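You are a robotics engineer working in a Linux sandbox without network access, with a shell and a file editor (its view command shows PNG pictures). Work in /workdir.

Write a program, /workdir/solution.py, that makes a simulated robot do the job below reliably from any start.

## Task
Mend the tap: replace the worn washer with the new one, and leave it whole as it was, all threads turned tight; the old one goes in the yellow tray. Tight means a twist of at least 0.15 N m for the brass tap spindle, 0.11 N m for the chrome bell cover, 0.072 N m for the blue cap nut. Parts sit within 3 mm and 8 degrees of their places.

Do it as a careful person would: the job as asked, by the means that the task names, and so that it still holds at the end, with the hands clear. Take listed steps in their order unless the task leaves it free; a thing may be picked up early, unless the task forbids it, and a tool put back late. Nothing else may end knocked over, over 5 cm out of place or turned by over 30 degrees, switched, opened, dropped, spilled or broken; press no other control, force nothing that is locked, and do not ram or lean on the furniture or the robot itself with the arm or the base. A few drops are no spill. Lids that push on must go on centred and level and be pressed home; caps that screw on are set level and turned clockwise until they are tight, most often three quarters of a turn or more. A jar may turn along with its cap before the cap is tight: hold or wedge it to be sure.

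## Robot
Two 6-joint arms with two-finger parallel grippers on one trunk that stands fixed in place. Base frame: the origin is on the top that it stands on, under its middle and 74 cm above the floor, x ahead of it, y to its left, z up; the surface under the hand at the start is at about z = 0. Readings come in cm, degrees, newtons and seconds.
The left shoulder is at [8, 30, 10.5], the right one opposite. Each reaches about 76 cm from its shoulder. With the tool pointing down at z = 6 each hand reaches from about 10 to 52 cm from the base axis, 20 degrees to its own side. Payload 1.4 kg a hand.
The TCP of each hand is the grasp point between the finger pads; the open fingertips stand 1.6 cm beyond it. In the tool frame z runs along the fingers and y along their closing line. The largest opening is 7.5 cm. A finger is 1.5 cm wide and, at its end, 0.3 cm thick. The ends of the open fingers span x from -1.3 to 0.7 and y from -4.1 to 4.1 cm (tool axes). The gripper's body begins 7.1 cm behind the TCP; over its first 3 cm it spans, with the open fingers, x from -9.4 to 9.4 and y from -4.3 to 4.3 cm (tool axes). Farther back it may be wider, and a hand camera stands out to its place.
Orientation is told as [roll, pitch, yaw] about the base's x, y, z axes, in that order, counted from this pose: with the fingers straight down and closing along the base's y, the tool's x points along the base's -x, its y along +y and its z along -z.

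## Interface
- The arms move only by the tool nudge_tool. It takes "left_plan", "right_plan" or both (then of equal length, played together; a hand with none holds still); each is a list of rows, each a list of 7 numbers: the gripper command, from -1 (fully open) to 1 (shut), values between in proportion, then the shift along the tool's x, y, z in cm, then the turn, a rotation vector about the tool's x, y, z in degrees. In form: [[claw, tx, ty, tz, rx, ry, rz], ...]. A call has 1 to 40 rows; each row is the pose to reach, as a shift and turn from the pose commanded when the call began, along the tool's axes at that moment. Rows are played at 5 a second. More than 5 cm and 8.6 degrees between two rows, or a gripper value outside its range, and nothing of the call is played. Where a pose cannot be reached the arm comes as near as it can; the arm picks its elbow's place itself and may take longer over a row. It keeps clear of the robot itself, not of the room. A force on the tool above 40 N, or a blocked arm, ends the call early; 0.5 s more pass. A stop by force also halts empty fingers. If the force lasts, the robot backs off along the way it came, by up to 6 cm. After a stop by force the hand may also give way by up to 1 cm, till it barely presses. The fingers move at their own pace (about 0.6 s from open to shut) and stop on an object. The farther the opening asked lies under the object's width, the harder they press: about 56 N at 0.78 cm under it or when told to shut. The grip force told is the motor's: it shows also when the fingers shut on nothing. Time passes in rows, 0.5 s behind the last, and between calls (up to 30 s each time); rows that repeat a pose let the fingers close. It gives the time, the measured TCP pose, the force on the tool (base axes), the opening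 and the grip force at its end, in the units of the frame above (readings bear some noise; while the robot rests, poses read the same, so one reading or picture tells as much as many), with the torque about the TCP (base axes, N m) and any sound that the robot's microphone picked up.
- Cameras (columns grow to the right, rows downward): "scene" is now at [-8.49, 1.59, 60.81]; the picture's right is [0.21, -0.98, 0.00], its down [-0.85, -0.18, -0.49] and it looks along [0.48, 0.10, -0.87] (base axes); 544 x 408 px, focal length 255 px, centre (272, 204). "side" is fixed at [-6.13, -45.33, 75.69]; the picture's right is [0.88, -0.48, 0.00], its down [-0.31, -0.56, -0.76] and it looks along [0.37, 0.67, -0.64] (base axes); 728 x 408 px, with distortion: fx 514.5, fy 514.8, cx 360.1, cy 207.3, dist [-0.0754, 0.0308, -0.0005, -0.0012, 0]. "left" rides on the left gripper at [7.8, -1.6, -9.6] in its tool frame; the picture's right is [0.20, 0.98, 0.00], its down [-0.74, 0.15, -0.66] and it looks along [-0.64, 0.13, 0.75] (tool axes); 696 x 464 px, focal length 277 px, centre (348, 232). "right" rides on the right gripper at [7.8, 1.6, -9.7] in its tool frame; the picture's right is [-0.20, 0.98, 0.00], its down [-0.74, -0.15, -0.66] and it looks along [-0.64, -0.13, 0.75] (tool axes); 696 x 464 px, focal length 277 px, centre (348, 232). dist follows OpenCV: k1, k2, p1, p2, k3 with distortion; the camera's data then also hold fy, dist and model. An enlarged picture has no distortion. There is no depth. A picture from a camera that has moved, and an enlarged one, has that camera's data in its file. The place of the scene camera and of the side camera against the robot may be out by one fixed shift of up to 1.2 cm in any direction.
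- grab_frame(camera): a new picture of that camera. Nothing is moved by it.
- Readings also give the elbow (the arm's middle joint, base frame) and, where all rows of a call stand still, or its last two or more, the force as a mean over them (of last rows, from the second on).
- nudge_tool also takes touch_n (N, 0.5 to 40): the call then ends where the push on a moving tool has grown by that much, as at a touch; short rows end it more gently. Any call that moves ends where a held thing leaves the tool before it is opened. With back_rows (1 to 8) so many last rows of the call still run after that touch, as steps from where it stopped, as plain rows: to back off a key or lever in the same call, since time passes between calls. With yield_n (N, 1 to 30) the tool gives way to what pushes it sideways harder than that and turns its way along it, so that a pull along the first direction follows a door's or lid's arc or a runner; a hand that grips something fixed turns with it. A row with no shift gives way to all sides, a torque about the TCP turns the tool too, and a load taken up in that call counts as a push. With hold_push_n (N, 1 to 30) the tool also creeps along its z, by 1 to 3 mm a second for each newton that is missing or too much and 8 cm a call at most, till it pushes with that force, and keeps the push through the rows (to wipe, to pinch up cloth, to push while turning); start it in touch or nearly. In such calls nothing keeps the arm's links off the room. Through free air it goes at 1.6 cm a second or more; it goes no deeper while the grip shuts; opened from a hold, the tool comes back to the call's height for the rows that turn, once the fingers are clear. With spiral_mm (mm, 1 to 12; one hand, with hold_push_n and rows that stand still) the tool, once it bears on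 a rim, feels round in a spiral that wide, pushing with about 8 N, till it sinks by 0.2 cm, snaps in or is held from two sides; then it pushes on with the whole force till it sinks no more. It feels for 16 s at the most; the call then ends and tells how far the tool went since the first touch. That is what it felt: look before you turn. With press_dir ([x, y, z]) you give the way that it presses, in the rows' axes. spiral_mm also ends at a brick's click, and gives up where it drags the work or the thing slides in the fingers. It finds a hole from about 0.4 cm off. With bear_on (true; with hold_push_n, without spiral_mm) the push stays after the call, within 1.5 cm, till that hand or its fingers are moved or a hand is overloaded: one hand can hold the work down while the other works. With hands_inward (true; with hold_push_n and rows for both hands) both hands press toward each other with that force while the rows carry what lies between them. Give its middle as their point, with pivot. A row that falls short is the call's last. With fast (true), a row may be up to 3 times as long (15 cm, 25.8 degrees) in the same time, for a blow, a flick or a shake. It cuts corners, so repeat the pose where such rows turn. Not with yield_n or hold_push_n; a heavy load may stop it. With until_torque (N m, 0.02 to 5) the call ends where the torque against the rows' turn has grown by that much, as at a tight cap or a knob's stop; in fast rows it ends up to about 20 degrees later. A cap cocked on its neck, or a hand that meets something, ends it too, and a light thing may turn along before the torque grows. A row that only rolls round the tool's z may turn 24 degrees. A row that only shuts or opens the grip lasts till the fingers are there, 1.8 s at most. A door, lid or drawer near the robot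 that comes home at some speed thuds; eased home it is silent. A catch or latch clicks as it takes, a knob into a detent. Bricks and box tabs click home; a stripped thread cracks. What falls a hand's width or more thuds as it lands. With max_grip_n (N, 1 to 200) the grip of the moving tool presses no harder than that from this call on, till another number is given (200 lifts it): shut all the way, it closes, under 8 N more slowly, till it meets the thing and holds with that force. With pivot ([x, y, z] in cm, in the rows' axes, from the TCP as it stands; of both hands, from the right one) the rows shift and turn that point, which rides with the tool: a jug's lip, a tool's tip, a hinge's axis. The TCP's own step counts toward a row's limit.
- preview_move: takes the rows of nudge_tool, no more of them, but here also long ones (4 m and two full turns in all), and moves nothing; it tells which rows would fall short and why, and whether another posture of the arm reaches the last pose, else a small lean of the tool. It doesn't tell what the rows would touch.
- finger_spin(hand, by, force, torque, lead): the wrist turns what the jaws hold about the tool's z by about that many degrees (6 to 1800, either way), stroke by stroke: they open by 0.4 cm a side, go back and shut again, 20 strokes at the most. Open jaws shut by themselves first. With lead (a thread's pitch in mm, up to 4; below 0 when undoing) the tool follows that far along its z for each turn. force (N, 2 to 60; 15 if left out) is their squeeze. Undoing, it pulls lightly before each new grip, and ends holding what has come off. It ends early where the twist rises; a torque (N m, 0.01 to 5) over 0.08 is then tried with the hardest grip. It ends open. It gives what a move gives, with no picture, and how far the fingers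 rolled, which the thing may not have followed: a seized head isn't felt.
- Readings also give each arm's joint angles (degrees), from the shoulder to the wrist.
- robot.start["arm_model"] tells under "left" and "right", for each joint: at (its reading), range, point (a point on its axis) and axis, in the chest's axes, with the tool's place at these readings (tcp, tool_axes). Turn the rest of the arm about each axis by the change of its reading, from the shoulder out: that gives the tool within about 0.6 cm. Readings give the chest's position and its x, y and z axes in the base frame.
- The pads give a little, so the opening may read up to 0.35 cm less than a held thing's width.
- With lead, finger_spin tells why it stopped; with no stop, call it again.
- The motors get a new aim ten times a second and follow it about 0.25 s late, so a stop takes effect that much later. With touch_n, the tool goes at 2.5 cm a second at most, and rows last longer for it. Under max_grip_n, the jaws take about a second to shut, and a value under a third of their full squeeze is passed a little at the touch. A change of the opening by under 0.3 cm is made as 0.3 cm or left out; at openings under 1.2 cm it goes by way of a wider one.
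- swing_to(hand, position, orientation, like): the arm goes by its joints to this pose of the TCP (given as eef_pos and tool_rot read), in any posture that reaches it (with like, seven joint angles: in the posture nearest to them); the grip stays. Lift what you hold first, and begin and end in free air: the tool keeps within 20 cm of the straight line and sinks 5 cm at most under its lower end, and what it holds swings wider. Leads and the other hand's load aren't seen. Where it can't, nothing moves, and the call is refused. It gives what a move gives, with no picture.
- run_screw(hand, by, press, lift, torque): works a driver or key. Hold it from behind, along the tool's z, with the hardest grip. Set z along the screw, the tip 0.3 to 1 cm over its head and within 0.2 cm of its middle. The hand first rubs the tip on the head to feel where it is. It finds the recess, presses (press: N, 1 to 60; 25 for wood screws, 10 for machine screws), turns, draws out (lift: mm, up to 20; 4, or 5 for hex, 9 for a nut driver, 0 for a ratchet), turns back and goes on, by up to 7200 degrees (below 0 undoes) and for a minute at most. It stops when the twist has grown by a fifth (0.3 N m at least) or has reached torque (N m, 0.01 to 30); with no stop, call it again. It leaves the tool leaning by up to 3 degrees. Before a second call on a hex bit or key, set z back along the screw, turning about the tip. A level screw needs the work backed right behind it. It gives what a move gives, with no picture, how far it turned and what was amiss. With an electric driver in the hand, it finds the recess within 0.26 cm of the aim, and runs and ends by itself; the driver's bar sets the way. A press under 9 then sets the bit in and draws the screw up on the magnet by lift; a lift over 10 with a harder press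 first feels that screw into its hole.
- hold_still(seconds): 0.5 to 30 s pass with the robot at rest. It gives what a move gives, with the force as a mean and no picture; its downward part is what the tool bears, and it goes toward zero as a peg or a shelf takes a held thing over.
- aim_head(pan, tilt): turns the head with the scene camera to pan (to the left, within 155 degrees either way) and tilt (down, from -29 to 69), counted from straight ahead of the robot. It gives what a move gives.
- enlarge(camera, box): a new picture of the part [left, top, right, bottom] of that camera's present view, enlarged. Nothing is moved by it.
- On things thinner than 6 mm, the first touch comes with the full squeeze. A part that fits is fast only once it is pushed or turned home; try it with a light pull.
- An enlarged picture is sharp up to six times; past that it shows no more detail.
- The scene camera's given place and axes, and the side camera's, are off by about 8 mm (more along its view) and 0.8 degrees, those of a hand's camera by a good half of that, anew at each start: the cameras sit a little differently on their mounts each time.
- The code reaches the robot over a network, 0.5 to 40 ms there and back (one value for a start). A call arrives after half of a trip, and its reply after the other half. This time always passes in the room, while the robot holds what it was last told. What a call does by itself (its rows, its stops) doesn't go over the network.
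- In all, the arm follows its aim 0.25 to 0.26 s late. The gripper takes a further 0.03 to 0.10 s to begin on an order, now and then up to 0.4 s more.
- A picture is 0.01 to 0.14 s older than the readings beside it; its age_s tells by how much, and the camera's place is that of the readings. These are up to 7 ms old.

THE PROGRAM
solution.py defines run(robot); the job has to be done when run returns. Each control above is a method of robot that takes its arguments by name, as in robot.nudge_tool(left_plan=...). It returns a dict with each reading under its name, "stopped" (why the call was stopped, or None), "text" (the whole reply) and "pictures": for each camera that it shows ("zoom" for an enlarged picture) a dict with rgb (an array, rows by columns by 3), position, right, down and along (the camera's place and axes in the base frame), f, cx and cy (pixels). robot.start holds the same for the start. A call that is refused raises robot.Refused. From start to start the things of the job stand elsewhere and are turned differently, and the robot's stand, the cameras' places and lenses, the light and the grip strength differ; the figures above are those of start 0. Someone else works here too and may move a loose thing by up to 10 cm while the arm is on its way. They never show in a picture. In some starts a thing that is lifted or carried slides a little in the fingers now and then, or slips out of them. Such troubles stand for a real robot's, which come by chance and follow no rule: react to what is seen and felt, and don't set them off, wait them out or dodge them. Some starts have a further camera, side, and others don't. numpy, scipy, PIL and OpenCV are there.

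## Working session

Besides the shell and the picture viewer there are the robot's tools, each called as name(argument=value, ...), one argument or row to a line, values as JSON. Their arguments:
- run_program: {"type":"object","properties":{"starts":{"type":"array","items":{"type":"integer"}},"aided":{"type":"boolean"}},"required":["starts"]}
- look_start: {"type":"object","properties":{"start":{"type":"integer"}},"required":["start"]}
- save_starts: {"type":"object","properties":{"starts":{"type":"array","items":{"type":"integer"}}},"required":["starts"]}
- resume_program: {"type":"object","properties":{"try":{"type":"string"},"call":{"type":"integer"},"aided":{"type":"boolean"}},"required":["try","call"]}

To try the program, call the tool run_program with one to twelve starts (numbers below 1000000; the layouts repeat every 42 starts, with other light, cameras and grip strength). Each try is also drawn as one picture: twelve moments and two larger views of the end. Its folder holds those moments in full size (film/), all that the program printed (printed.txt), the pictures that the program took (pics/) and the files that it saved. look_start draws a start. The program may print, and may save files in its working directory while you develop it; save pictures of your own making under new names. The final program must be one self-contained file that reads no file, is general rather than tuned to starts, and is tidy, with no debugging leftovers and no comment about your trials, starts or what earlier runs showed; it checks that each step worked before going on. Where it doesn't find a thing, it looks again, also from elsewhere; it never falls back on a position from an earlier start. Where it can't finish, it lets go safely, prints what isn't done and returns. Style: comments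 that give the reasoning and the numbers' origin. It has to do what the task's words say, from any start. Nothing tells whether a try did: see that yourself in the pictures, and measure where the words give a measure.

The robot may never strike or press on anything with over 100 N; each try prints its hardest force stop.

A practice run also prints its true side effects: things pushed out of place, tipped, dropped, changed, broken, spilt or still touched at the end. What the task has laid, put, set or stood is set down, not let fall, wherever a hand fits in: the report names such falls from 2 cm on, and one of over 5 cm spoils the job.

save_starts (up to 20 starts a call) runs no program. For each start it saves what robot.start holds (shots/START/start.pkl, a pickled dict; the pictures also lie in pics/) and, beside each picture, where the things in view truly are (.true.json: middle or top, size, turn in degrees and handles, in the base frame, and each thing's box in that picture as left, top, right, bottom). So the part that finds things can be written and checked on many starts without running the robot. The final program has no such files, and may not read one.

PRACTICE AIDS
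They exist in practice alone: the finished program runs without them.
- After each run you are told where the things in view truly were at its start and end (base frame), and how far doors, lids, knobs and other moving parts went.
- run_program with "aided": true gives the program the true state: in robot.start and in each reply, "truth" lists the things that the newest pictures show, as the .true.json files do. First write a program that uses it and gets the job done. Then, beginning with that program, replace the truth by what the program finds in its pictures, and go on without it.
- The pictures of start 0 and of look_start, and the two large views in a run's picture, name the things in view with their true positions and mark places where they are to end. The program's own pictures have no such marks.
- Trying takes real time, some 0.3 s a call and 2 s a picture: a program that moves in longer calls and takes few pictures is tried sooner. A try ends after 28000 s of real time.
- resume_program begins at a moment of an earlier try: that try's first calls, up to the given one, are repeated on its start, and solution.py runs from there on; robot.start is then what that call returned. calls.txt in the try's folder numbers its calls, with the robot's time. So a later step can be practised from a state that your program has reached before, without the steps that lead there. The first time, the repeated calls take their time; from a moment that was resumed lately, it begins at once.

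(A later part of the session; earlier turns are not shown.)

```bash
cd /workdir; cat src/c_vision.py
```

```text
# ------------------------------------------------------------------------------------------ vision

def camera_pose(picture):
    u, _, vt = np.linalg.svd(np.array([picture[k] for k in ('right', 'down', 'along')], float).T)
    return frame(picture['position'], u @ vt)


def chroma(rgb):
    """Red against green, green against blue, and brightness, as logarithms."""
    logs = np.log(rgb + 8.0)
    return logs[..., 0] - logs[..., 1], logs[..., 1] - logs[..., 2], logs[..., 1]


def likeness(rgb, colour):
    """From 0 to 1. Each ramp runs from near the beige table's value (0.08, 0.2, 5.2) to the colour's."""
    rg, gb, bright = chroma(rgb)
    if colour == 'green':
        return ramp(rg, -0.02, -0.14) * ramp(gb, -0.12, 0.03)
    if colour in ('brass', 'yellow'):
        return ramp(gb, 0.42, 0.75) * ramp(rg, 0.95, 0.7)
    if colour == 'blue':
        return ramp(gb, -0.05, -0.25)
    if colour == 'red':
        return ramp(rg, 0.65, 0.95) * ramp(gb, 0.9, 0.6)
    if colour == 'dark':
        return ramp(bright, 5.2, 4.4) * ramp(np.abs(rg - 0.05), 0.3, 0.15) * ramp(gb, 0.4, 0.2)
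    if colour == 'grey':
        return ramp(gb - 0.3 * rg, 0.15, 0.08) * ramp(gb, -0.25, -0.15) * ramp(rg, -0.15, -0.08)
    return np.ones_like(rg)  # chrome mirrors anything


class View:
    """A picture with its camera's pose, and the (shape, pose) pairs that may stand in its way."""

    def __init__(self, picture, gains=1.0, pose=None, screens=()):
        self.picture, self.screens = picture, list(screens)
        self.pose = camera_pose(picture) if pose is None else pose
        self.f, self.centre = picture['f'], np.array([picture['cx'], picture['cy']]) - 0.5
        self.rgb = cv2.GaussianBlur((np.asarray(picture['rgb']) * gains).astype(np.float32), (0, 0), 0.7)
        self.size = np.array(self.rgb.shape[1::-1])

    def project(self, points):
        local = apply(inverse(self.pose), points)
        return local[..., :2] / np.maximum(local[..., 2:], 1e-3) * self.f + self.centre

    def holds(self, uv):
        return np.all((uv > 2) & (uv < self.size - 3), axis=-1)

    def shows(self, points, others=()):
        shown = self.holds(self.project(points))
        for shape, T in self.screens + list(others):
            back = inverse(T)
            shown[shown] = ~shape.hides(apply(back, self.pose[:3, 3]), apply(back, points[shown]))
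        return shown

    def colours(self, uv):
        uv = np.clip(uv, -1, self.size).astype(np.float32)
        return cv2.remap(self.rgb, uv[..., 0], uv[..., 1], cv2.INTER_LINEAR, borderMode=cv2.BORDER_REPLICATE)

    def box(self, point, half):
        """The part of the picture that shows half cm round a point; six times is the sharpest."""
        share = np.clip(2 * half * self.f / max(apply(inverse(self.pose), point)[2], 1.0) / self.size[1], 1 / 6, 1)
        corner = np.clip(self.project(point) - self.size * share / 2, 0, self.size * (1 - share))
        return [int(v) for v in (*corner, *(corner + self.size * share))]

    def from_above(self, centre, half, z, cell, others=()):
        """Map of the level z, true to scale: its points, their colours, and which of them show."""
        steps = np.arange(-half, half, cell)
        points = grid(centre[0] + steps, centre[1] + steps, [z])[:, :, 0]
        return points, self.colours(self.project(points)), self.shows(points, others)

    def balance(self, centre):
        """Gains that give the table round centre its usual beige, whatever the light and the camera."""
        _, rgb, shown = self.from_above(centre, 20, 0, 0.5)
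        rg, gb, bright = chroma(rgb)
        table = shown & (np.abs(rg - 0.08) < 0.12) & (np.abs(gb - 0.21) < 0.09) & (bright > 4.6)
        return np.array([188, 173, 140]) / np.median(rgb[table], axis=0) if table.sum() > 100 else np.ones(3)


def summits(score, apart, count):
    """Indices of the highest local peaks, best first."""
    peaks = np.argwhere((score == cv2.dilate(score, np.ones((apart, apart)))) & (score > 0))
    return [tuple(p) for p in peaks[np.argsort(-score[tuple(peaks.T)])[:count]]]


def find_oblongs(view, colour, size, centre, half):
    """Flat oblongs of that colour on the table: (score, pose), best first. A whole one scores about 1."""
    cell = 0.4
    points, rgb, shown = view.from_above(centre, half, 1.0, cell)
    votes = ((2 * likeness(rgb, colour) - 1) * shown).astype(np.float32)
    steps = cell * np.arange(-1, 1.001, 1 / int(np.hypot(*size) / cell / 2 + 8)) * int(np.hypot(*size) / cell / 2 + 8)
    yaws, scores = np.arange(0, 180, 5), []
    for yaw in yaws:
        outside = (np.abs(grid(steps, steps, [0])[:, :, 0] @ rot(yaw * Z))[..., :2] - np.divide(size, 2)).max(-1)
        # The colour inside counts for it, and so does its lack in a 2 cm border.
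        kernel = (outside < 0) * 0.7 / (outside < 0).sum()
        border = (outside > 0.5) & (outside < 2.5)
        kernel = (kernel - border * 0.3 / border.sum()).astype(np.float32)
        scores.append(cv2.filter2D(votes, -1, kernel, borderType=cv2.BORDER_CONSTANT))
    best, which = np.max(scores, axis=0), np.argmax(scores, axis=0)
    return [(best[p], upright(points[p] - Z, yaws[which[p]])) for p in summits(best, 21, 2)]


def oddities(view, centre, half, others):
    """Map of what stands out from a plain ground: its points, their colours and how much they do."""
    points, rgb, shown = view.from_above(centre, half, 1.0, 0.2, others)
    soft = 15 * np.sqrt(np.minimum(rgb, 280))
    ground = cv2.medianBlur(soft.astype(np.uint8), 45)  # 9 cm, more than the longest part
    shown = cv2.erode(shown.astype(np.uint8), np.ones((5, 5)))
    return points, rgb, np.linalg.norm(soft - ground, axis=2) * shown


class Samples:
    """The edge points that a view shows of a group of (shape, place in the group) at pose T."""

    def __init__(self, view, group, T, others, step=4):
        eye, placed, columns = view.pose[:3, 3], [(shape, T @ place) for shape, place in group], []
        for shape, W in placed:
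            points, along, outward, outline, colour = shape.edges(apply(inverse(W), eye), step / view.f)
            columns.append(np.c_[apply(W, points), along @ W[:3, :3].T, outward @ W[:3, :3].T, outline, colour])
            columns[-1] = np.c_[columns[-1], shape.last[0], shape.last[1], np.full(len(points), len(columns) - 1)]  #D
        c = np.vstack(columns)
        c = c[view.shows(c[:, :3], placed + list(others))]
        self.ident = c[:, 11:14]  #D
        uv = view.project(c[:, :3])
        tangent, outward = (view.project(c[:, :3] + 0.01 * c[:, k:k + 3]) - uv for k in (3, 6))
        normal = unit(np.c_[tangent[:, 1], -tangent[:, 0]])
        self.normal = normal * np.where((outward * normal).sum(1, keepdims=True) < 0, -1, 1)
        self.view, self.local = view, apply(inverse(T), c[:, :3])
        self.outline, self.colour = c[:, 9] > 0, c[:, 10].astype(int)

    def strength(self, uv, reach):
        """Along each normal: how strong an edge is there, and how well its inside has the right colour."""
        width = 1 if reach < 10 else 2
        s = np.arange(-reach - 3 * width, reach + 3 * width + 1)
        rgb = self.view.colours(uv[:, None] + s[None, :, None] * self.normal[:, None])
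        k = np.arange(3 * width, 3 * width + 2 * reach + 1)

        def both_sides(values, n):
            sums = np.cumsum(np.concatenate([0 * values[:, :1], values], axis=1), axis=1)
            return (sums[:, k] - sums[:, k - n]) / n, (sums[:, k + n + 1] - sums[:, k + 1]) / n
        step = np.linalg.norm(np.subtract(*both_sides(np.sqrt(rgb + 10.0), width)), axis=2)
        step = step / (step + 1.2)  # saturates, so that a glint doesn't outweigh a true edge
        like = np.ones(rgb.shape[:2], np.float32)
        for colour in np.unique(self.colour):
            like[self.colour == colour] = likeness(rgb[self.colour == colour], COLOURS[colour])
        inside, outside = both_sides(like, 3 * width)
        return step * np.where(self.outline[:, None], 0.1 + 0.5 * inside + 0.9 * np.maximum(inside - outside, 0),
                               0.1 + 0.4 * np.minimum(inside, outside))

    def match(self, T, reach):
        """Gives each point the likeliest edge within reach pixels as its target."""
        uv = self.view.project(apply(T, self.local))
        score, s = self.strength(uv, reach), np.arange(-reach + 1, reach)
        peak = (score[:, 1:-1] >= score[:, :-2]) & (score[:, 1:-1] >= score[:, 2:])
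        n, k = np.arange(len(uv)), np.argmax(peak * score[:, 1:-1] * np.exp(-0.5 * (s / (0.8 * reach)) ** 2), axis=1)
        low, top, high = score[n, k], score[n, k + 1], score[n, k + 2]
        offset = s[k] + np.clip(0.5 * (high - low) / np.maximum(2 * top - low - high, 1e-6), -0.5, 0.5)
        self.target = uv + offset[:, None] * self.normal
        self.weight = peak[n, k] * np.maximum(top - 0.1, 0) ** 2 * self.view.holds(self.target)

    def error(self, T):
        return ((self.view.project(apply(T, self.local)) - self.target) * self.normal).sum(-1)

    def shifts(self, T, span, count):
        """The likeliest shifts of the whole outline in the picture, up to span pixels."""
        pad, uv = span + 5, self.view.project(apply(T, self.local))
        total = np.zeros((2 * span + 1, 2 * span + 1), np.float32)

        def padded(image, blur):
            return np.pad(cv2.GaussianBlur(image.astype(np.float32), (0, 0), blur), pad, 'edge')

        def window(image, at):
            u, v = np.round(at).astype(int) + pad
            return image[v - span:v + span + 1, u - span:u + span + 1]
        for colour in np.unique(self.colour[self.outline]):
            mine = np.flatnonzero(self.outline & (self.colour == colour))
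            if COLOURS[colour] == 'chrome':  # only the edges' direction can be relied on
                down, right = np.gradient(padded(np.sqrt(self.view.rgb.mean(2)), 1.0))
                for at, n in zip(uv[mine], self.normal[mine]):
                    a, b = window(right, at), window(down, at)
                    total += 0.5 * (a * n[0] + b * n[1]) ** 2 / (a * a + b * b + 0.01) / np.sqrt(len(mine))
            else:
                like = padded(likeness(self.view.rgb, COLOURS[colour]), 2.0)
                for at, n in zip(uv[mine], self.normal[mine]):
                    total += (window(like, at - 3 * n) - window(like, at + 3 * n)) / np.sqrt(len(mine))
        total = cv2.GaussianBlur(total, (0, 0), 1.0)
        return [np.array(p[::-1]) - span for p in summits(total - 0.5 * total.max(), 9, count)]


class Guess:
    """A group of shapes thought to be at a pose, give or take sigma: shifts along and turns about the
    axes of the frame `about`. Fitting moves it by x; quality is the share of its edges that are seen."""

    def __init__(self, group, pose, about, sigma, others=()):
        self.group, self.first, self.about, self.others = group, pose, about, others
        self.sigma, self.x, self.quality = np.asarray(sigma, float), np.zeros(6), 0.0

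    @property
    def pose(self):
        return self.moved(self.x)

    def moved(self, x):
        return self.about @ frame(x[:3], rot(x[3:])) @ inverse(self.about) @ self.first

    def fit(self, views, reaches=(8, 5, 3, 3)):
        """Draws the edges to those of the pictures, with less and less regard for far ones."""
        self.quality = 0.0
        for reach in reaches:
            sets = [s for s in (Samples(v, self.group, self.pose, self.others) for v in views) if len(s.local) > 5]
            if not sets:
                return self
            for s in sets:
                s.match(self.pose, reach)
            x0, weight = self.x, np.concatenate([s.weight for s in sets])
            e0, *nudged = (np.concatenate([s.error(T) for s in sets])
                           for T in map(self.moved, x0 + 0.01 * np.eye(7, 6, -1)))
            J = (np.array(nudged) - e0).T / 0.01
            for scale in np.geomspace(0.6 * reach, 0.2 * reach, 6):
                e = e0 + J @ (self.x - x0)
                w = weight / (1 + (e / scale) ** 2) ** 2 / (2 * scale) ** 2
                self.x = self.x - np.linalg.solve(J.T @ (J * w[:, None]) + np.diag(self.sigma ** -2),
                                                  J.T @ (w * e) + self.x / self.sigma ** 2)
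        self.quality = np.mean((np.abs(e0 + J @ (self.x - x0)) < 1.2) & (weight > 0.01))
        return self

    def search(self, views, span, count=3):
        """Like fit, from the likeliest places up to span pixels off in the first view."""
        samples = Samples(views[0], self.group, self.first, self.others)
        if len(samples.local) < 6:
            return self

        def spot(x):
            return views[0].project(apply(self.moved(x), samples.local.mean(0)))
        home, tries = spot(np.zeros(6)), []
        J = np.stack([(spot(d) - home) / 0.01 for d in 0.01 * np.eye(6)], axis=1) * self.sigma
        for shift in samples.shifts(self.first, span, count) or [np.zeros(2)]:
            self.x = np.zeros(6)
            for _ in range(2):
                self.x = self.x + self.sigma * (np.linalg.pinv(J) @ (home + shift - spot(self.x)))
            tries.append((self.fit(views[:1], (16, 12, 8, 5, 3)).quality, self.x))
        self.x = max(tries, key=lambda t: t[0])[1]
        return self.fit(views)


def best(guesses):
    return max(guesses, key=lambda g: g.quality)


def alone(shape):
    return [(shape, np.eye(4))]
```

```bash
cd /workdir; cat dev/p3.py; cat dev/dbg.py; cat dev/mk.py
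```

```text
class Chain:
    """The arm's six joints, from the model that the robot gives."""

    def __init__(self, model, chest):
        used = [j for j, (low, high) in enumerate(model['range']) if high > low]
        self.used = used
        self.zero, self.limits, self.points, axes = (np.array(model[k], float)[used] for k in ('at', 'range', 'point', 'axis'))
        self.points, self.axes = self.points + chest, unit(axes)
        u, _, vt = np.linalg.svd(np.array(model['tool_axes'], float).T)
        self.home = frame(np.array(model['tcp']) + chest, u @ vt)

    def forward(self, q, jacobian=False):
        T, axes, points = np.eye(4), [], []
        for axis, point, angle in zip(self.axes, self.points, q - self.zero):
            axes.append(T[:3, :3] @ axis)
            points.append(apply(T, point))
            R = rot(axis * angle)
            T = T @ frame(point - R @ point, R)
        T = T @ self.home
        if jacobian:
            return T, np.c_[np.radians(np.cross(axes, T[:3, 3] - np.array(points))), axes].T
        return T

    def inverse(self, T, q):
        q = np.array(q, float)
        for _ in range(40):
            now, J = self.forward(q, True)
            e = gap(T, now)
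            if np.abs(e).max() < 1e-4:
                return q
            step = np.linalg.solve(J.T @ J + 1e-5 * np.eye(6), J.T @ e)
            q = q + step * min(1.0, 20 / np.abs(step).max())
        return None


class GiveUp(Exception):
    pass


PAD = np.array([0.1, 0.0, 1.1])


def hand_at(point, yaw, lean):
    R = rot([0, 0, yaw]) @ rot([0, -lean, 0]) @ DOWN
    return frame(np.asarray(point, float) - R @ PAD, R)


class Arm:
    def __init__(self, robot):
        self.robot, self.reply = robot, robot.start
        self.chain = Chain(robot.start['arm_model']['left'], np.array(robot.start['chest position']))
        self.offsets = np.zeros(6)
        self.sent = self.read()
        self.opening = 7.5
        self.told_mount = inverse(self.sent) @ camera_pose(robot.start['pictures']['left'])
        self.mount = self.told_mount
        self.lens = View(robot.start['pictures']['left'])

    def read(self):
        roll, pitch, yaw = self.reply['left_tool_rot']
        return frame(self.reply['left_eef_pos'], rot([0, 0, yaw]) @ rot([0, pitch, 0]) @ rot([roll, 0, 0]) @ DOWN)

    def joints(self):
        return np.array(self.reply['left_joint angles'])[self.chain.used]

    def width(self):
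        return self.reply['left_grip_width']

    def corrected(self, told):
        q = self.chain.inverse(told, self.joints())
        return told if q is None else self.chain.forward(q + self.offsets)

    def pose(self):
        return self.corrected(self.read())

    def aim(self):
        return self.corrected(self.sent)

    def bearing(self, point):
        return np.degrees(np.arctan2(*(np.asarray(point) - self.chain.points[0])[1::-1]))

    def solve(self, T, margin=1.0):
        seed = np.array([-self.bearing(T[:3, 3]), 15.0, 80.0, 65.0, 90.0, 0.0])
        q = self.chain.inverse(T, seed)
        if q is None:
            return None
        q = q - self.offsets
        return q if np.all((q > self.chain.limits[:, 0] + margin) & (q < self.chain.limits[:, 1] - margin)) else None

    def play(self, poses, opening=None, **options):
        openings = np.broadcast_to(self.opening if opening is None else opening, len(poses))
        rows = []
        for T, width in zip(poses, openings):
            q = self.solve(T, 0.0)
            if q is None:
                raise GiveUp('a pose is out of reach')
            order = self.chain.forward(q)
            step = inverse(self.sent) @ order
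            rows.append([float(v) for v in (1 - width / 3.75, *step[:3, 3], *rotvec(step[:3, :3]))])
        self.reply = self.robot.nudge_tool(left_plan=rows, **options)
        if self.reply['stopped']: note('STOP', self.reply['stopped'])
        self.opening = float(openings[-1])
        self.sent = self.read() if self.reply['stopped'] else order
        return self.reply['stopped']

    def move(self, *goals, step=3.5, turn=7.5, opening=None, **options):
        poses, last = [], self.aim()
        for goal in goals:
            d = gap(goal, last)
            n = int(max(1, np.linalg.norm(d[:3]) / step + 1, np.linalg.norm(d[3:]) / turn + 1))
            poses += [plus(last, d * k / n) for k in range(1, n + 1)]
            last = goal
        poses.append(last)
        for i in range(0, len(poses), 40):
            stopped = self.play(poses[i:i + 40], opening, **options)
            if stopped:
                return stopped
        return None

    def grip(self, opening, **options):
        return self.play([self.aim()] * 2, opening, **options)

    def settle(self, goal, tries=3, within=0.05, **options):
        self.move(goal, **options)
        for _ in range(tries):
            e = gap(goal, self.pose())
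            if np.abs(e[:3]).max() < within:
                break
            self.play([plus(self.aim(), np.clip(e, -0.5, 0.5))])

    def fingers(self, tool):
        half = self.width() / 2
        return [(SHAPES[n], tool @ frame([0, y, 0])) for n, y in (('fa', half), ('fb', -half), ('ra', half), ('rb', -half), ('palm', 0))]

    def look(self, point=None, half=None):
        if point is None:
            picture = self.robot.grab_frame(camera='left')['pictures']['left']
        else:
            self.lens.pose = self.pose() @ self.mount
            picture = self.robot.enlarge(camera='left', box=self.lens.box(point, half))['pictures']['zoom']
        told = camera_pose(picture) @ inverse(self.told_mount)
        tool = self.corrected(told)
        view = View(picture, tool @ self.mount)
        view.told, view.tool = told, tool
        return view


import pickle, time, json
np.set_printoptions(precision=2, suppress=True, linewidth=200)
LOG = []; COUNT = [0]; NOW = [None]
def note(*a):
    print(f"{NOW[0].reply['time_s']:6.1f}", *[round(float(x), 2) if isinstance(x, (float, np.floating)) else x for x in a], flush=True)
LONG = dict(cap='blue cap nut', handle='chrome cross handle', bell='chrome bell cover', spindle='brass tap spindle', worn='worn washer', new='new washer', tap='tap in its holder', tray='grey parts tray', yellow='yellow tray')
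TRUTH = {}
def learn(r):
    for t in r.get('truth', []): TRUTH[t['name']] = t
def T_(n): return TRUTH.get(LONG[n])
def check(job, part):
    if not TRUTH: return
    learn(job.robot.grab_frame(camera='left')); COUNT[0] += 1
    t = T_(part.name)
    if t is None: return
    mine = job.arm.pose() @ job.hold if job.held is part else (part.pose if part.pose is not None else job.tap @ part.on_tap)
    rel = rot([0, 0, -job.arm.bearing(job.tap[:3, 3])])
    note('   CHECK', part.name, 'mine', rel @ (apply(mine, [0, 0, part.shape.height / 2]) - job.tap[:3, 3]), 'tilt', tilt_of(mine), 'yaw', wrap(yaw_of(mine) - yaw_of(job.tap)),
         'true', rel @ (np.array(t['centre']) - AXIS[0]), 'tilt', t['tilt'], 'yaw', wrap(t['yaw'] - T_('tap')['yaw']), 'holder', T_('tap')['centre'][:2], T_('tap')['yaw'])
AXIS = [None]
_look = Arm.look
def look(self, *a):
    v = _look(self, *a); v.number = COUNT[0]; COUNT[0] += 1; return v
Arm.look = look
_fit = fit
DEPTH = [0]
def record(views, group, T0, about, sigma, others, out):
    names = {id(s): n for n, s in SHAPES.items()}
    LOG.append(dict(t=NOW[0].reply['time_s'], views=[(getattr(v, 'number', None), v.pose) for v in views], spec=[(names.get(id(s)), l) for s, l in group], T0=T0, about=about, sigma=sigma,
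                    others=[(names.get(id(s)), l) for s, l in others], T=out[0], x=out[1], q=out[2]))
def fit(views, group, T0, about, sigma, others=(), *a, **k):
    out = _fit(views, group, T0, about, sigma, others, *a, **k)
    if not DEPTH[0]: record(views, group, T0, about, sigma, others, out)
    return out
_search = search
def search(views, group, T0, about, sigma, others=(), *a, **k):
    DEPTH[0] += 1
    out = _search(views, group, T0, about, sigma, others, *a, **k)
    DEPTH[0] -= 1
    record(views, group, T0, about, sigma, others, out)
    return out
def state(job):
    a = job.arm
    return dict(arm={k: getattr(a, k) for k in ('offsets', 'sent', 'opening', 'told_mount', 'mount')}, lean=job.lean, tap=job.tap, held=job.held and job.held.name, hold=job.hold,
                parts={p.name: (p.on_tap, p.pose) for p in job.parts}, axis=AXIS[0], t=a.reply['time_s'], chain=vars(a.chain))
MARKS = {}
def mark(job, name):
    MARKS[name] = state(job); note('MARK', name)
def dump():
    pickle.dump(dict(log=LOG, marks=MARKS), open('log.pkl', 'wb'))
def restore(robot):
    S = SAVED
    def init(self, robot):
        self.robot, self.reply = robot, robot.start
        self.chain = Chain.__new__(Chain); vars(self.chain).update(S['chain']); vars(self).update(S['arm'])
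        self.lens = View(dict(rgb=np.zeros((464, 696, 3), np.uint8), f=276.8, cx=348, cy=232), np.eye(4))
    Arm.__init__ = init
    job = Job(robot); NOW[0] = job.arm; AXIS[0] = S['axis']
    job.lean, job.tap, job.hold = S['lean'], S['tap'], S['hold']
    for p in job.parts:
        p.on_tap, p.pose = S['parts'][p.name]
        if p.name == S['held']: job.held = p
    vars(job).update(S.get('more', {}))
    learn(robot.start); learn(robot.grab_frame(camera='scene')); COUNT[0] += 1
    return job
def bottom(job):
    """held part's foot in the tap's frame turned to the bearing"""
    P = job.arm.pose() @ job.hold
    R = rot([0, 0, -job.arm.bearing(job.tap[:3, 3])]) @ rot([0, 0, yaw_of(job.tap)])
    return R @ apply(inverse(job.tap), P[:3, 3])
import builtins
_FILE = open('out.txt', 'w')
def note(*a):
    line = ' '.join(str(x) for x in [f"{NOW[0].reply['time_s']:6.1f}", *[round(float(x), 2) if isinstance(x, (float, np.floating)) else x for x in a]])
    _FILE.write(line + '\n'); _FILE.flush()
    if a[0] in ('TRY', 'GAVE UP', 'STOP', 'DONE', 'OUT'): print(line[:200])
import sys,json,pickle,base64
out=open('p0.py').read().replace('import numpy as np\n','import numpy as np\nfrom scipy.optimize import least_squares\n',1)+open('p1.py').read()
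m=open('model0.py').read(); m=m[:m.index('SEAT=')]
out+=m+'PAR.update('+repr({k:round(v,3) for k,v in json.load(open('par.json')).items()})+')\nSHAPES=build(PAR)\n'
out+=''.join(open(f).read() for f in ('p3.py','p4.py','dbg.py'))
if len(sys.argv)>3:
    st=pickle.load(open(f'../runs/{sys.argv[2]}/log.pkl','rb'))['marks'][sys.argv[3]]
    out+='SAVED=pickle.loads('+repr(pickle.dumps(st))+')\n'
    calls=[l.split() for l in open(f'../runs/{sys.argv[2]}/calls.txt') if l[0].isdigit()]
    print('resume at', [c for c in calls if abs(float(c[1])-st['t'])<0.06 and c[3]=='nudge_tool'])
out+=open(sys.argv[1]).read()
open('../solution.py','w').write(out)
```

```bash
cd /workdir; cat dev/p4.py
```

```text
class Part:
    def __init__(self, name, seat, grip, width, opening, period=0, pitch=0.0, turns=0, tight=0.0, squeeze=25):
        self.name, self.seat, self.grip, self.width, self.opening = name, seat, grip, width, opening
        self.period, self.pitch, self.turns, self.tight, self.squeeze = period, pitch, turns, tight, squeeze
        self.shape = SHAPES[name]
        self.on_tap = frame([0, 0, seat])
        self.pose = None


CLEAR = 17.2
STROKE = 120.0
PROBE = False


class Job:
    def __init__(self, robot):
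        self.robot, self.arm = robot, Arm(robot)
        self.cap = Part('cap', 13.3, 0.75, 2.0, 3.6, 36, 0.08, 2200, 0.072)
        self.handle = Part('handle', 12.1, 0.75, 2.6, 5.0, 90)
        self.bell = Part('bell', 6.2, 1.25, 4.3, 6.0, 0, 0.15, 1140, 0.11)
        self.spindle = Part('spindle', 6.4, 1.6, 2.37, 4.2, 60, 0.15, 1500, 0.15)
        self.worn = Part('worn', 5.55, 2.65, 0.6, 2.6)
        self.new = Part('new', 5.55, 2.65, 0.6, 2.6)
        self.new.on_tap = None
        self.parts = [self.worn, self.new, self.spindle, self.bell, self.handle, self.cap]
        self.lean, self.tap, self.held, self.hold = 24.0, None, None, None

    # ------------------------------------------------------------ seeing
    def tap_group(self):
        return [(SHAPES['holder'], np.eye(4))] + [(p.shape, p.on_tap) for p in self.parts
                                                  if p.on_tap is not None and p not in (self.worn, self.new)]

    def in_the_way(self, view):
        return self.arm.fingers(view.tool) + ([(self.held.shape, view.tool @ self.hold)] if self.held else [])

    def find_fingers(self, views):
        arm = self.arm
        near = [View(dict(rgb=v.rgb, f=v.f, cx=v.centre[0] + 0.5, cy=v.centre[1] + 0.5), arm.told_mount) for v in views]
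        group, root = arm.fingers(np.eye(4))[:2], (SHAPES['root'], np.eye(4))
        ray, sigma = unit(PAD - arm.told_mount[:3, 3]), [0.35] * 3 + [0.3] * 3
        tries = [search(near[k:] + near[:k], group, frame(d * ray), arm.told_mount, sigma, [root], 20, 1)
                 for d in (-1.0, -0.5, 0.0, 0.5, 1.0) for k in (0, 1)]
        T, _, quality, _ = max(tries, key=lambda t: t[2])
        note('fingers', quality, T[:3, 3])
        if quality < 0.6:
            raise GiveUp('the hand camera does not show the fingertips')
        arm.mount = inverse(T) @ arm.told_mount

    def survey(self):
        arm = self.arm
        foot = self.tap[:3, 3]
        b = arm.bearing(foot)
        back = -rot([0, 0, b])[:, 0]
        arm.move(hand_at([*apply(arm.aim(), PAD)[:2], 19.0], 0, 24), opening=7.5)
        views = []
        for away, height, turn in ((6, 18.5, 0), (2, 18, -50), (2, 18, 50), (7, 15, 0)):
            goal = hand_at(foot + away * back + height * Z, b + turn, 26)
            if arm.solve(goal) is None:
                continue
            arm.move(goal)
            views.append(arm.look())
            if len(views) == 1:
                tips = arm.look(apply(arm.pose(), [0, 0, 0.5]), 3.4)
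        self.find_fingers(views + [tips])
        seen = []
        for view in views:
            view.pose = view.tool @ arm.mount
            T, x, quality, _ = search([view], self.tap_group(), self.tap, view.tool, [1.2] * 3 + [4] * 3, arm.fingers(view.tool))
            note('survey', quality, x)
            if quality > 0.45:
                seen.append((arm.chain.inverse(view.told, arm.joints()), inverse(T) @ view.tool))
        if len(seen) < 2:
            raise GiveUp('the hand camera does not show the tap')

        def misfit(x):
            tap = upright([x[6], x[7], 0], x[8])
            return np.concatenate([gap(arm.chain.forward(q + x[:6]), tap @ tool) / ([0.1] * 3 + [0.35] * 3) for q, tool in seen] + [x[:6] / 2.5])
        best = least_squares(misfit, np.r_[np.zeros(6), foot[:2], yaw_of(self.tap)], loss='soft_l1', f_scale=2.0)
        arm.offsets, self.tap = best.x[:6], upright([*best.x[6:8], 0], best.x[8])
        note('offsets', best.x, 'cost', best.cost)
        foot = self.tap[:3, 3]
        b = arm.bearing(foot)
        for self.lean in range(16, 36, 2):
            if all(arm.solve(hand_at(foot + z * Z, b + turn, self.lean), 2.5) is not None
                   for z, turn in ((15.6, -62), (15.6, 62), (CLEAR, -46), (CLEAR, 46), (CLEAR + 1, 0), (9, -90), (9, 90))):
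                break
        note('lean', self.lean)

    def see_tap(self, height, half=3.5):
        """Refits the tap; returns the views."""
        arm = self.arm
        wide = arm.look()
        T0 = upright(self.tap[:3, 3], yaw_of(self.tap))
        about, sigma = frame(T0[:3, 3] + 8 * Z), [1.5, 1.5, 0.3, 0.5, 0.5, 5]
        others = self.in_the_way(wide)
        T, x, quality, _ = search([wide], self.tap_group(), T0, about, sigma, others, 25, 3)
        if quality < 0.4:
            raise GiveUp('the tap is not where it was')
        views = [wide, arm.look(apply(T, [0, 0, height]), half)]
        self.tap, x, quality, _ = fit(views, self.tap_group(), T0, about, sigma, others, x, (6, 4, 3))
        note('tap', quality, x)
        return views

    def see_held(self, views=None):
        arm, part = self.arm, self.held
        if views is None:
            views = [arm.look(), arm.look(apply(arm.pose() @ self.hold, part.shape.middle), part.shape.size * 0.6 + 0.6)]
        tool = views[0].tool
        about = upright(apply(tool, PAD), yaw_of(tool))
        sigma = [0.4, 0.12, 0.4, 1.0, 1.5, 8 if part.period else 0.01]
        T, x, quality, _ = max((search(views, [(part.shape, np.eye(4))], tool @ self.hold @ upright([0, 0, 0], turn), about, sigma, arm.fingers(tool), 15, 3)
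                                for turn in ((0, 12, -12) if part is self.cap else (0,))), key=lambda f: f[2])
        note('held', part.name, quality, x)
        if quality > 0.35:
            self.hold = inverse(tool) @ T
        return quality

    def see_loose(self, part):
        arm = self.arm
        wide = arm.look()
        about, sigma = frame(apply(part.pose, [0, 0, part.grip])), [1.5, 1.5, 0.25, 0.7, 0.7, 8 if part.period else 0.01]
        group, others = [(part.shape, np.eye(4))], arm.fingers(wide.tool)
        T, x, quality, _ = search([wide], group, part.pose, about, sigma, others, 45, 3)
        views = [wide, arm.look(apply(T, part.shape.middle), part.shape.size * 0.6 + 0.6)]
        T, x, quality, _ = fit(views, group, part.pose, about, sigma, others, x, (8, 5, 3, 3))
        note('loose', part.name, quality, x)
        if quality < 0.35:
            raise GiveUp(f'the {part.name} is not where it was')
        part.pose = T

    # ------------------------------------------------------------ handling
    def grip_yaw(self, part, pose, wanted):
        if not part.period:
            return wanted
        return wanted + wrap(yaw_of(pose) + part.period / 2 - wanted, part.period)

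    def travel(self, goal, opening=None):
        """Up, across at a height that clears the tap, and down."""
        arm = self.arm
        here = arm.aim()
        top = [shifted(T, max(0.0, CLEAR - apply(T, PAD)[2]) * Z) for T in (here, goal)]
        top = [self.reachable(T) for T in top]
        if arm.move(*top, self.reachable(goal), opening=opening):
            raise GiveUp('the arm met something on its way')

    def reachable(self, T):
        """T, leaned outward about the pads as far as the wrist needs."""
        for extra in range(0, 40, 2):
            leaned = T @ frame(PAD, rot([0, -extra, 0])) @ frame(-PAD)
            if self.arm.solve(leaned, 2.0) is not None:
                return leaned
        raise GiveUp('a pose is out of reach')

    def carrying(self, place, yaw):
        """Hand pose that has the held part stand upright at place."""
        T = inverse(self.hold)
        return upright(place, yaw - yaw_of(T)) @ T

    def arc(self, centre, start, by, rise, step):
        n = int(np.ceil(abs(by) / step))
        return [frame(centre + rise * k / n * Z, rot([0, 0, by * k / n])) @ frame(-centre) @ start for k in range(1, n + 1)]

    def close_on(self, part):
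        self.arm.grip(0.0, max_grip_n=part.squeeze)
        note('closed', part.name, self.arm.width())
        return abs(self.arm.width() - part.width) < 0.45

    def take_off(self, part):
        arm = self.arm
        b = arm.bearing(self.tap[:3, 3])
        top = max(p.seat + p.shape.height for p in self.parts if p.on_tap is not None)
        above = max(top + 1.8, 12.0)
        self.travel(hand_at(apply(self.tap, [0, 0, above]) - 2 * rot([0, 0, b])[:, 0], b, self.lean), part.opening)
        self.see_tap(top - 2.0)
        seat = self.tap @ part.on_tap
        centre = apply(seat, [0, 0, part.grip])
        yaw = self.grip_yaw(part, seat, b - STROKE / 2 if part.pitch else b)
        arm.move(self.reachable(hand_at(centre + (above - centre[2]) * Z, yaw, self.lean)), hand_at(centre + 0.8 * Z, yaw, self.lean))
        arm.settle(hand_at(centre, yaw, self.lean), 1, step=1.0)
        if not self.close_on(part):
            raise GiveUp(f'the fingers missed the {part.name}')
        hold = inverse(arm.pose()) @ seat
        if part.pitch:
            if PROBE: probe(self, part, centre, yaw)
            self.unscrew(part, centre, yaw)
        part.on_tap, self.held, self.hold = None, part, hold
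        top = max([7.1] + [p.seat + p.shape.height for p in self.parts if p.on_tap is not None])
        arm.move(shifted(arm.aim(), (top + 0.8 + part.grip - apply(arm.aim(), PAD)[2]) * Z), step=1.5)
        centre = apply(arm.aim(), PAD)
        arm.move(hand_at(centre, b, self.lean))
        if abs(arm.width() - part.width) > 0.45:
            raise GiveUp(f'the {part.name} slipped')
        self.see_held()
        check(self, part)

    def unscrew(self, part, centre, yaw):
        arm = self.arm
        rise = part.pitch * STROKE / 360
        for stroke in range(1, int(part.turns / STROKE * 1.5)):
            rows = self.arc(centre, hand_at(centre, yaw, self.lean), STROKE, rise, 20)
            arm.play(rows + rows[-1:], 0.0, fast=True)
            centre = centre + rise * Z
            if stroke == 1: note('stroke', arm.width(), gap(arm.pose(), arm.aim()), arm.reply['left_moment'])
            if stroke * STROKE > part.turns - 3 * STROKE:
                before = arm.pose()[2, 3]
                arm.move(shifted(rows[-1], 0.8 * Z))
                note('pull', stroke, arm.pose()[2, 3] - before)
                if arm.pose()[2, 3] - before > 0.5:
                    return
                arm.move(rows[-1])
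            rows = rows[-1:] * 2 + self.arc(centre, rows[-1], -STROKE, 0, 24)
            arm.play(rows + rows[-1:] * 3, [part.opening - 0.4] * (len(rows) + 1) + [0.0] * 2, fast=True)
        raise GiveUp(f'the {part.name} does not come off')

    def set_down(self, place):
        arm, part = self.arm, self.held
        b = arm.bearing(place)
        self.travel(self.reachable(self.carrying(place + 1.5 * Z, b)))
        self.see_held()
        arm.move(self.reachable(self.carrying(place - 0.5 * Z, b)), step=0.4)
        part.pose = arm.pose() @ self.hold
        note('set', part.name, part.pose[:3, 3] - place, tilt_of(part.pose), arm.reply['left_contact_force'])
        arm.move(shifted(arm.aim(), 0.5 * (arm.pose() - arm.aim())[2, 3] * Z))
        arm.grip(part.opening)
        part.pose = upright(part.pose[:3, 3], yaw_of(part.pose))
        self.held = None
        arm.move(self.reachable(shifted(arm.aim(), (part.shape.height - part.grip + 2.0) * Z)), step=2.0)

    def pick_up(self, part, wanted=0.0):
        arm = self.arm
        b = arm.bearing(part.pose[:3, 3])
        yaw = self.grip_yaw(part, part.pose, b + wanted)
        above = part.shape.height + 2.5
        self.travel(hand_at(apply(part.pose, [0, 0, above]) - 1.0 * rot([0, 0, yaw])[:, 0], yaw, self.lean), part.opening)
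        self.see_loose(part)
        centre = apply(part.pose, [0, 0, part.grip])
        yaw = self.grip_yaw(part, part.pose, yaw)
        arm.move(hand_at(centre + (above - part.grip) * Z, yaw, self.lean), hand_at(centre + 0.8 * Z, yaw, self.lean), step=2.0)
        arm.settle(hand_at(centre, yaw, self.lean), 2, step=1.0)
        hold = inverse(arm.pose()) @ part.pose
        if not self.close_on(part):
            raise GiveUp(f'the fingers missed the {part.name}')
        hold[1, 3] = 0.0
        self.held, self.hold, part.pose = part, hold, None
        arm.move(shifted(arm.aim(), 3 * Z), step=1.5)
        self.see_held()
        check(self, part)

    def hover(self, part, height, yaw=None):
        arm = self.arm
        b = arm.bearing(self.tap[:3, 3])
        yaw = b if yaw is None else yaw
        self.travel(self.carrying(apply(self.tap, [0, 0, height + 1.0]), yaw))
        for _ in range(2):
            self.see_held(self.see_tap(height + 0.5))
            arm.settle(self.carrying(apply(self.tap, [0, 0, height]), yaw))
            check(self, part)

    def foot(self):
        """Height of the held part's underside on the tap."""
        return apply(inverse(self.tap), (self.arm.pose() @ self.hold)[:3, 3])[2]

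    def peck(self, part, rim, yaw, tries=14):
        """Brings the held part's underside down past a rim at that height."""
        arm = self.arm
        axes = rot([0, 0, arm.bearing(self.tap[:3, 3])])
        for out, side in PECKS[:tries]:
            aside = axes @ [out, side, 0]
            arm.settle(self.carrying(apply(self.tap, [0, 0, rim + 0.35]) + aside, yaw))
            self.see_held(self.see_tap(rim + 0.8))
            arm.settle(self.carrying(apply(self.tap, [0, 0, rim + 0.35]) + aside, yaw))
            before = bottom(self)
            arm.move(shifted(arm.aim(), -1.05 * Z), step=0.3)
            lag = (arm.pose() - arm.aim())[2, 3]
            note('TRY', part.name, out, side, before, bottom(self), 'lag', lag)
            if self.foot() < rim - 0.35:
                return
            arm.move(shifted(arm.aim(), 1.3 * Z))
        raise GiveUp(f'the {part.name} does not go in')

    def screw(self, part):
        arm = self.arm
        b = arm.bearing(self.tap[:3, 3])
        start = arm.aim()
        centre = apply(arm.pose() @ self.hold, [0, 0, part.grip])
        rise = part.pitch * STROKE / 360
        turned = 0.0
        for stroke in range(1, int(part.turns / STROKE * 1.5)):
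            quick = 1 < stroke and stroke * STROKE < part.turns - 2.5 * STROKE
            by = STROKE if stroke > 1 else wrap(yaw_of(start) - b) + STROKE / 2
            rows = self.arc(centre, start, -by, -rise, 20 if quick else 6)
            stopped = arm.play(rows + rows[-1:], 0.0, fast=quick, until_torque=0.5 if quick else part.tight + 0.08)
            turned += wrap(yaw_of(start) - yaw_of(arm.pose()) - 60) + 60
            note('TRY', part.name, stroke, turned, gap(arm.pose(), rows[-1]), arm.reply['left_moment'], arm.width()); check(self, part)
            if stopped:
                return
            if stroke == 1:
                before = arm.pose()[2, 3]
                arm.move(shifted(rows[-1], (before - rows[-1][2, 3] + 0.5) * Z))
                note('TRY', 'pull', arm.pose()[2, 3] - before); check(self, part)
                if arm.pose()[2, 3] - before > 0.25:
                    raise GiveUp('not caught')
                centre = apply(self.tap, [0, 0, part.seat + part.grip + part.pitch * part.turns / 360])
                rows = [hand_at(centre - rise * Z, b - STROKE / 2, self.lean)]
            if stroke == int(part.turns / STROKE) - 2: mark(self, 'near ' + part.name)
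            centre = centre - rise * Z
            rows = rows[-1:] * 2 + self.arc(centre, rows[-1], STROKE, 0, 24)
            arm.play(rows + rows[-1:] * 3, [part.opening - 0.4] * (len(rows) + 1) + [0.0] * 2, fast=True)
            start = rows[-1]
        raise GiveUp(f'the {part.name} does not get tight')

    def leave(self, part):
        arm = self.arm
        arm.grip(part.opening)
        part.on_tap = inverse(self.tap) @ arm.pose() @ self.hold
        part.on_tap, self.held = upright([0, 0, part.seat], yaw_of(part.on_tap)), None
        centre = apply(arm.aim(), PAD)
        arm.move(self.reachable(shifted(arm.aim(), (self.top() + 1.8 - centre[2]) * Z)), step=2.0)

    def top(self):
        return max([7.1] + [p.seat + p.shape.height for p in self.parts if p.on_tap is not None])

    def square_yaw(self):
        """The hexagon's turn leaves three choices for the square's."""
        arm = self.arm
        view = arm.look(apply(self.tap, [0, 0, 12.8]), 1.5)
        group = [(SHAPES['square'], np.eye(4))]
        fits = []
        for turn in (0, 30, 60):
            T = self.tap @ self.spindle.on_tap @ upright([0, 0, 0], turn)
            others = self.in_the_way(view) + [(self.spindle.shape, T)]
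            fits.append(fit([view], group, T, frame(apply(T, [0, 0, 6.2])), [0.05, 0.05, 0.05, 0.01, 0.01, 3], others, None, (10, 6, 4, 3)))
        note('TRY', 'square', [(round(f[2], 2), round(yaw_of(f[0]))) for f in fits])
        return yaw_of(max(fits, key=lambda f: f[2])[0])

PECKS = [(0, 0), (-0.15, 0), (0.15, 0), (0, 0.12), (0, -0.12), (-0.3, 0), (0.3, 0), (-0.15, 0.12), (-0.15, -0.12), (0.15, 0.12), (0.15, -0.12), (0, 0), (-0.45, 0), (0.45, 0)]
```

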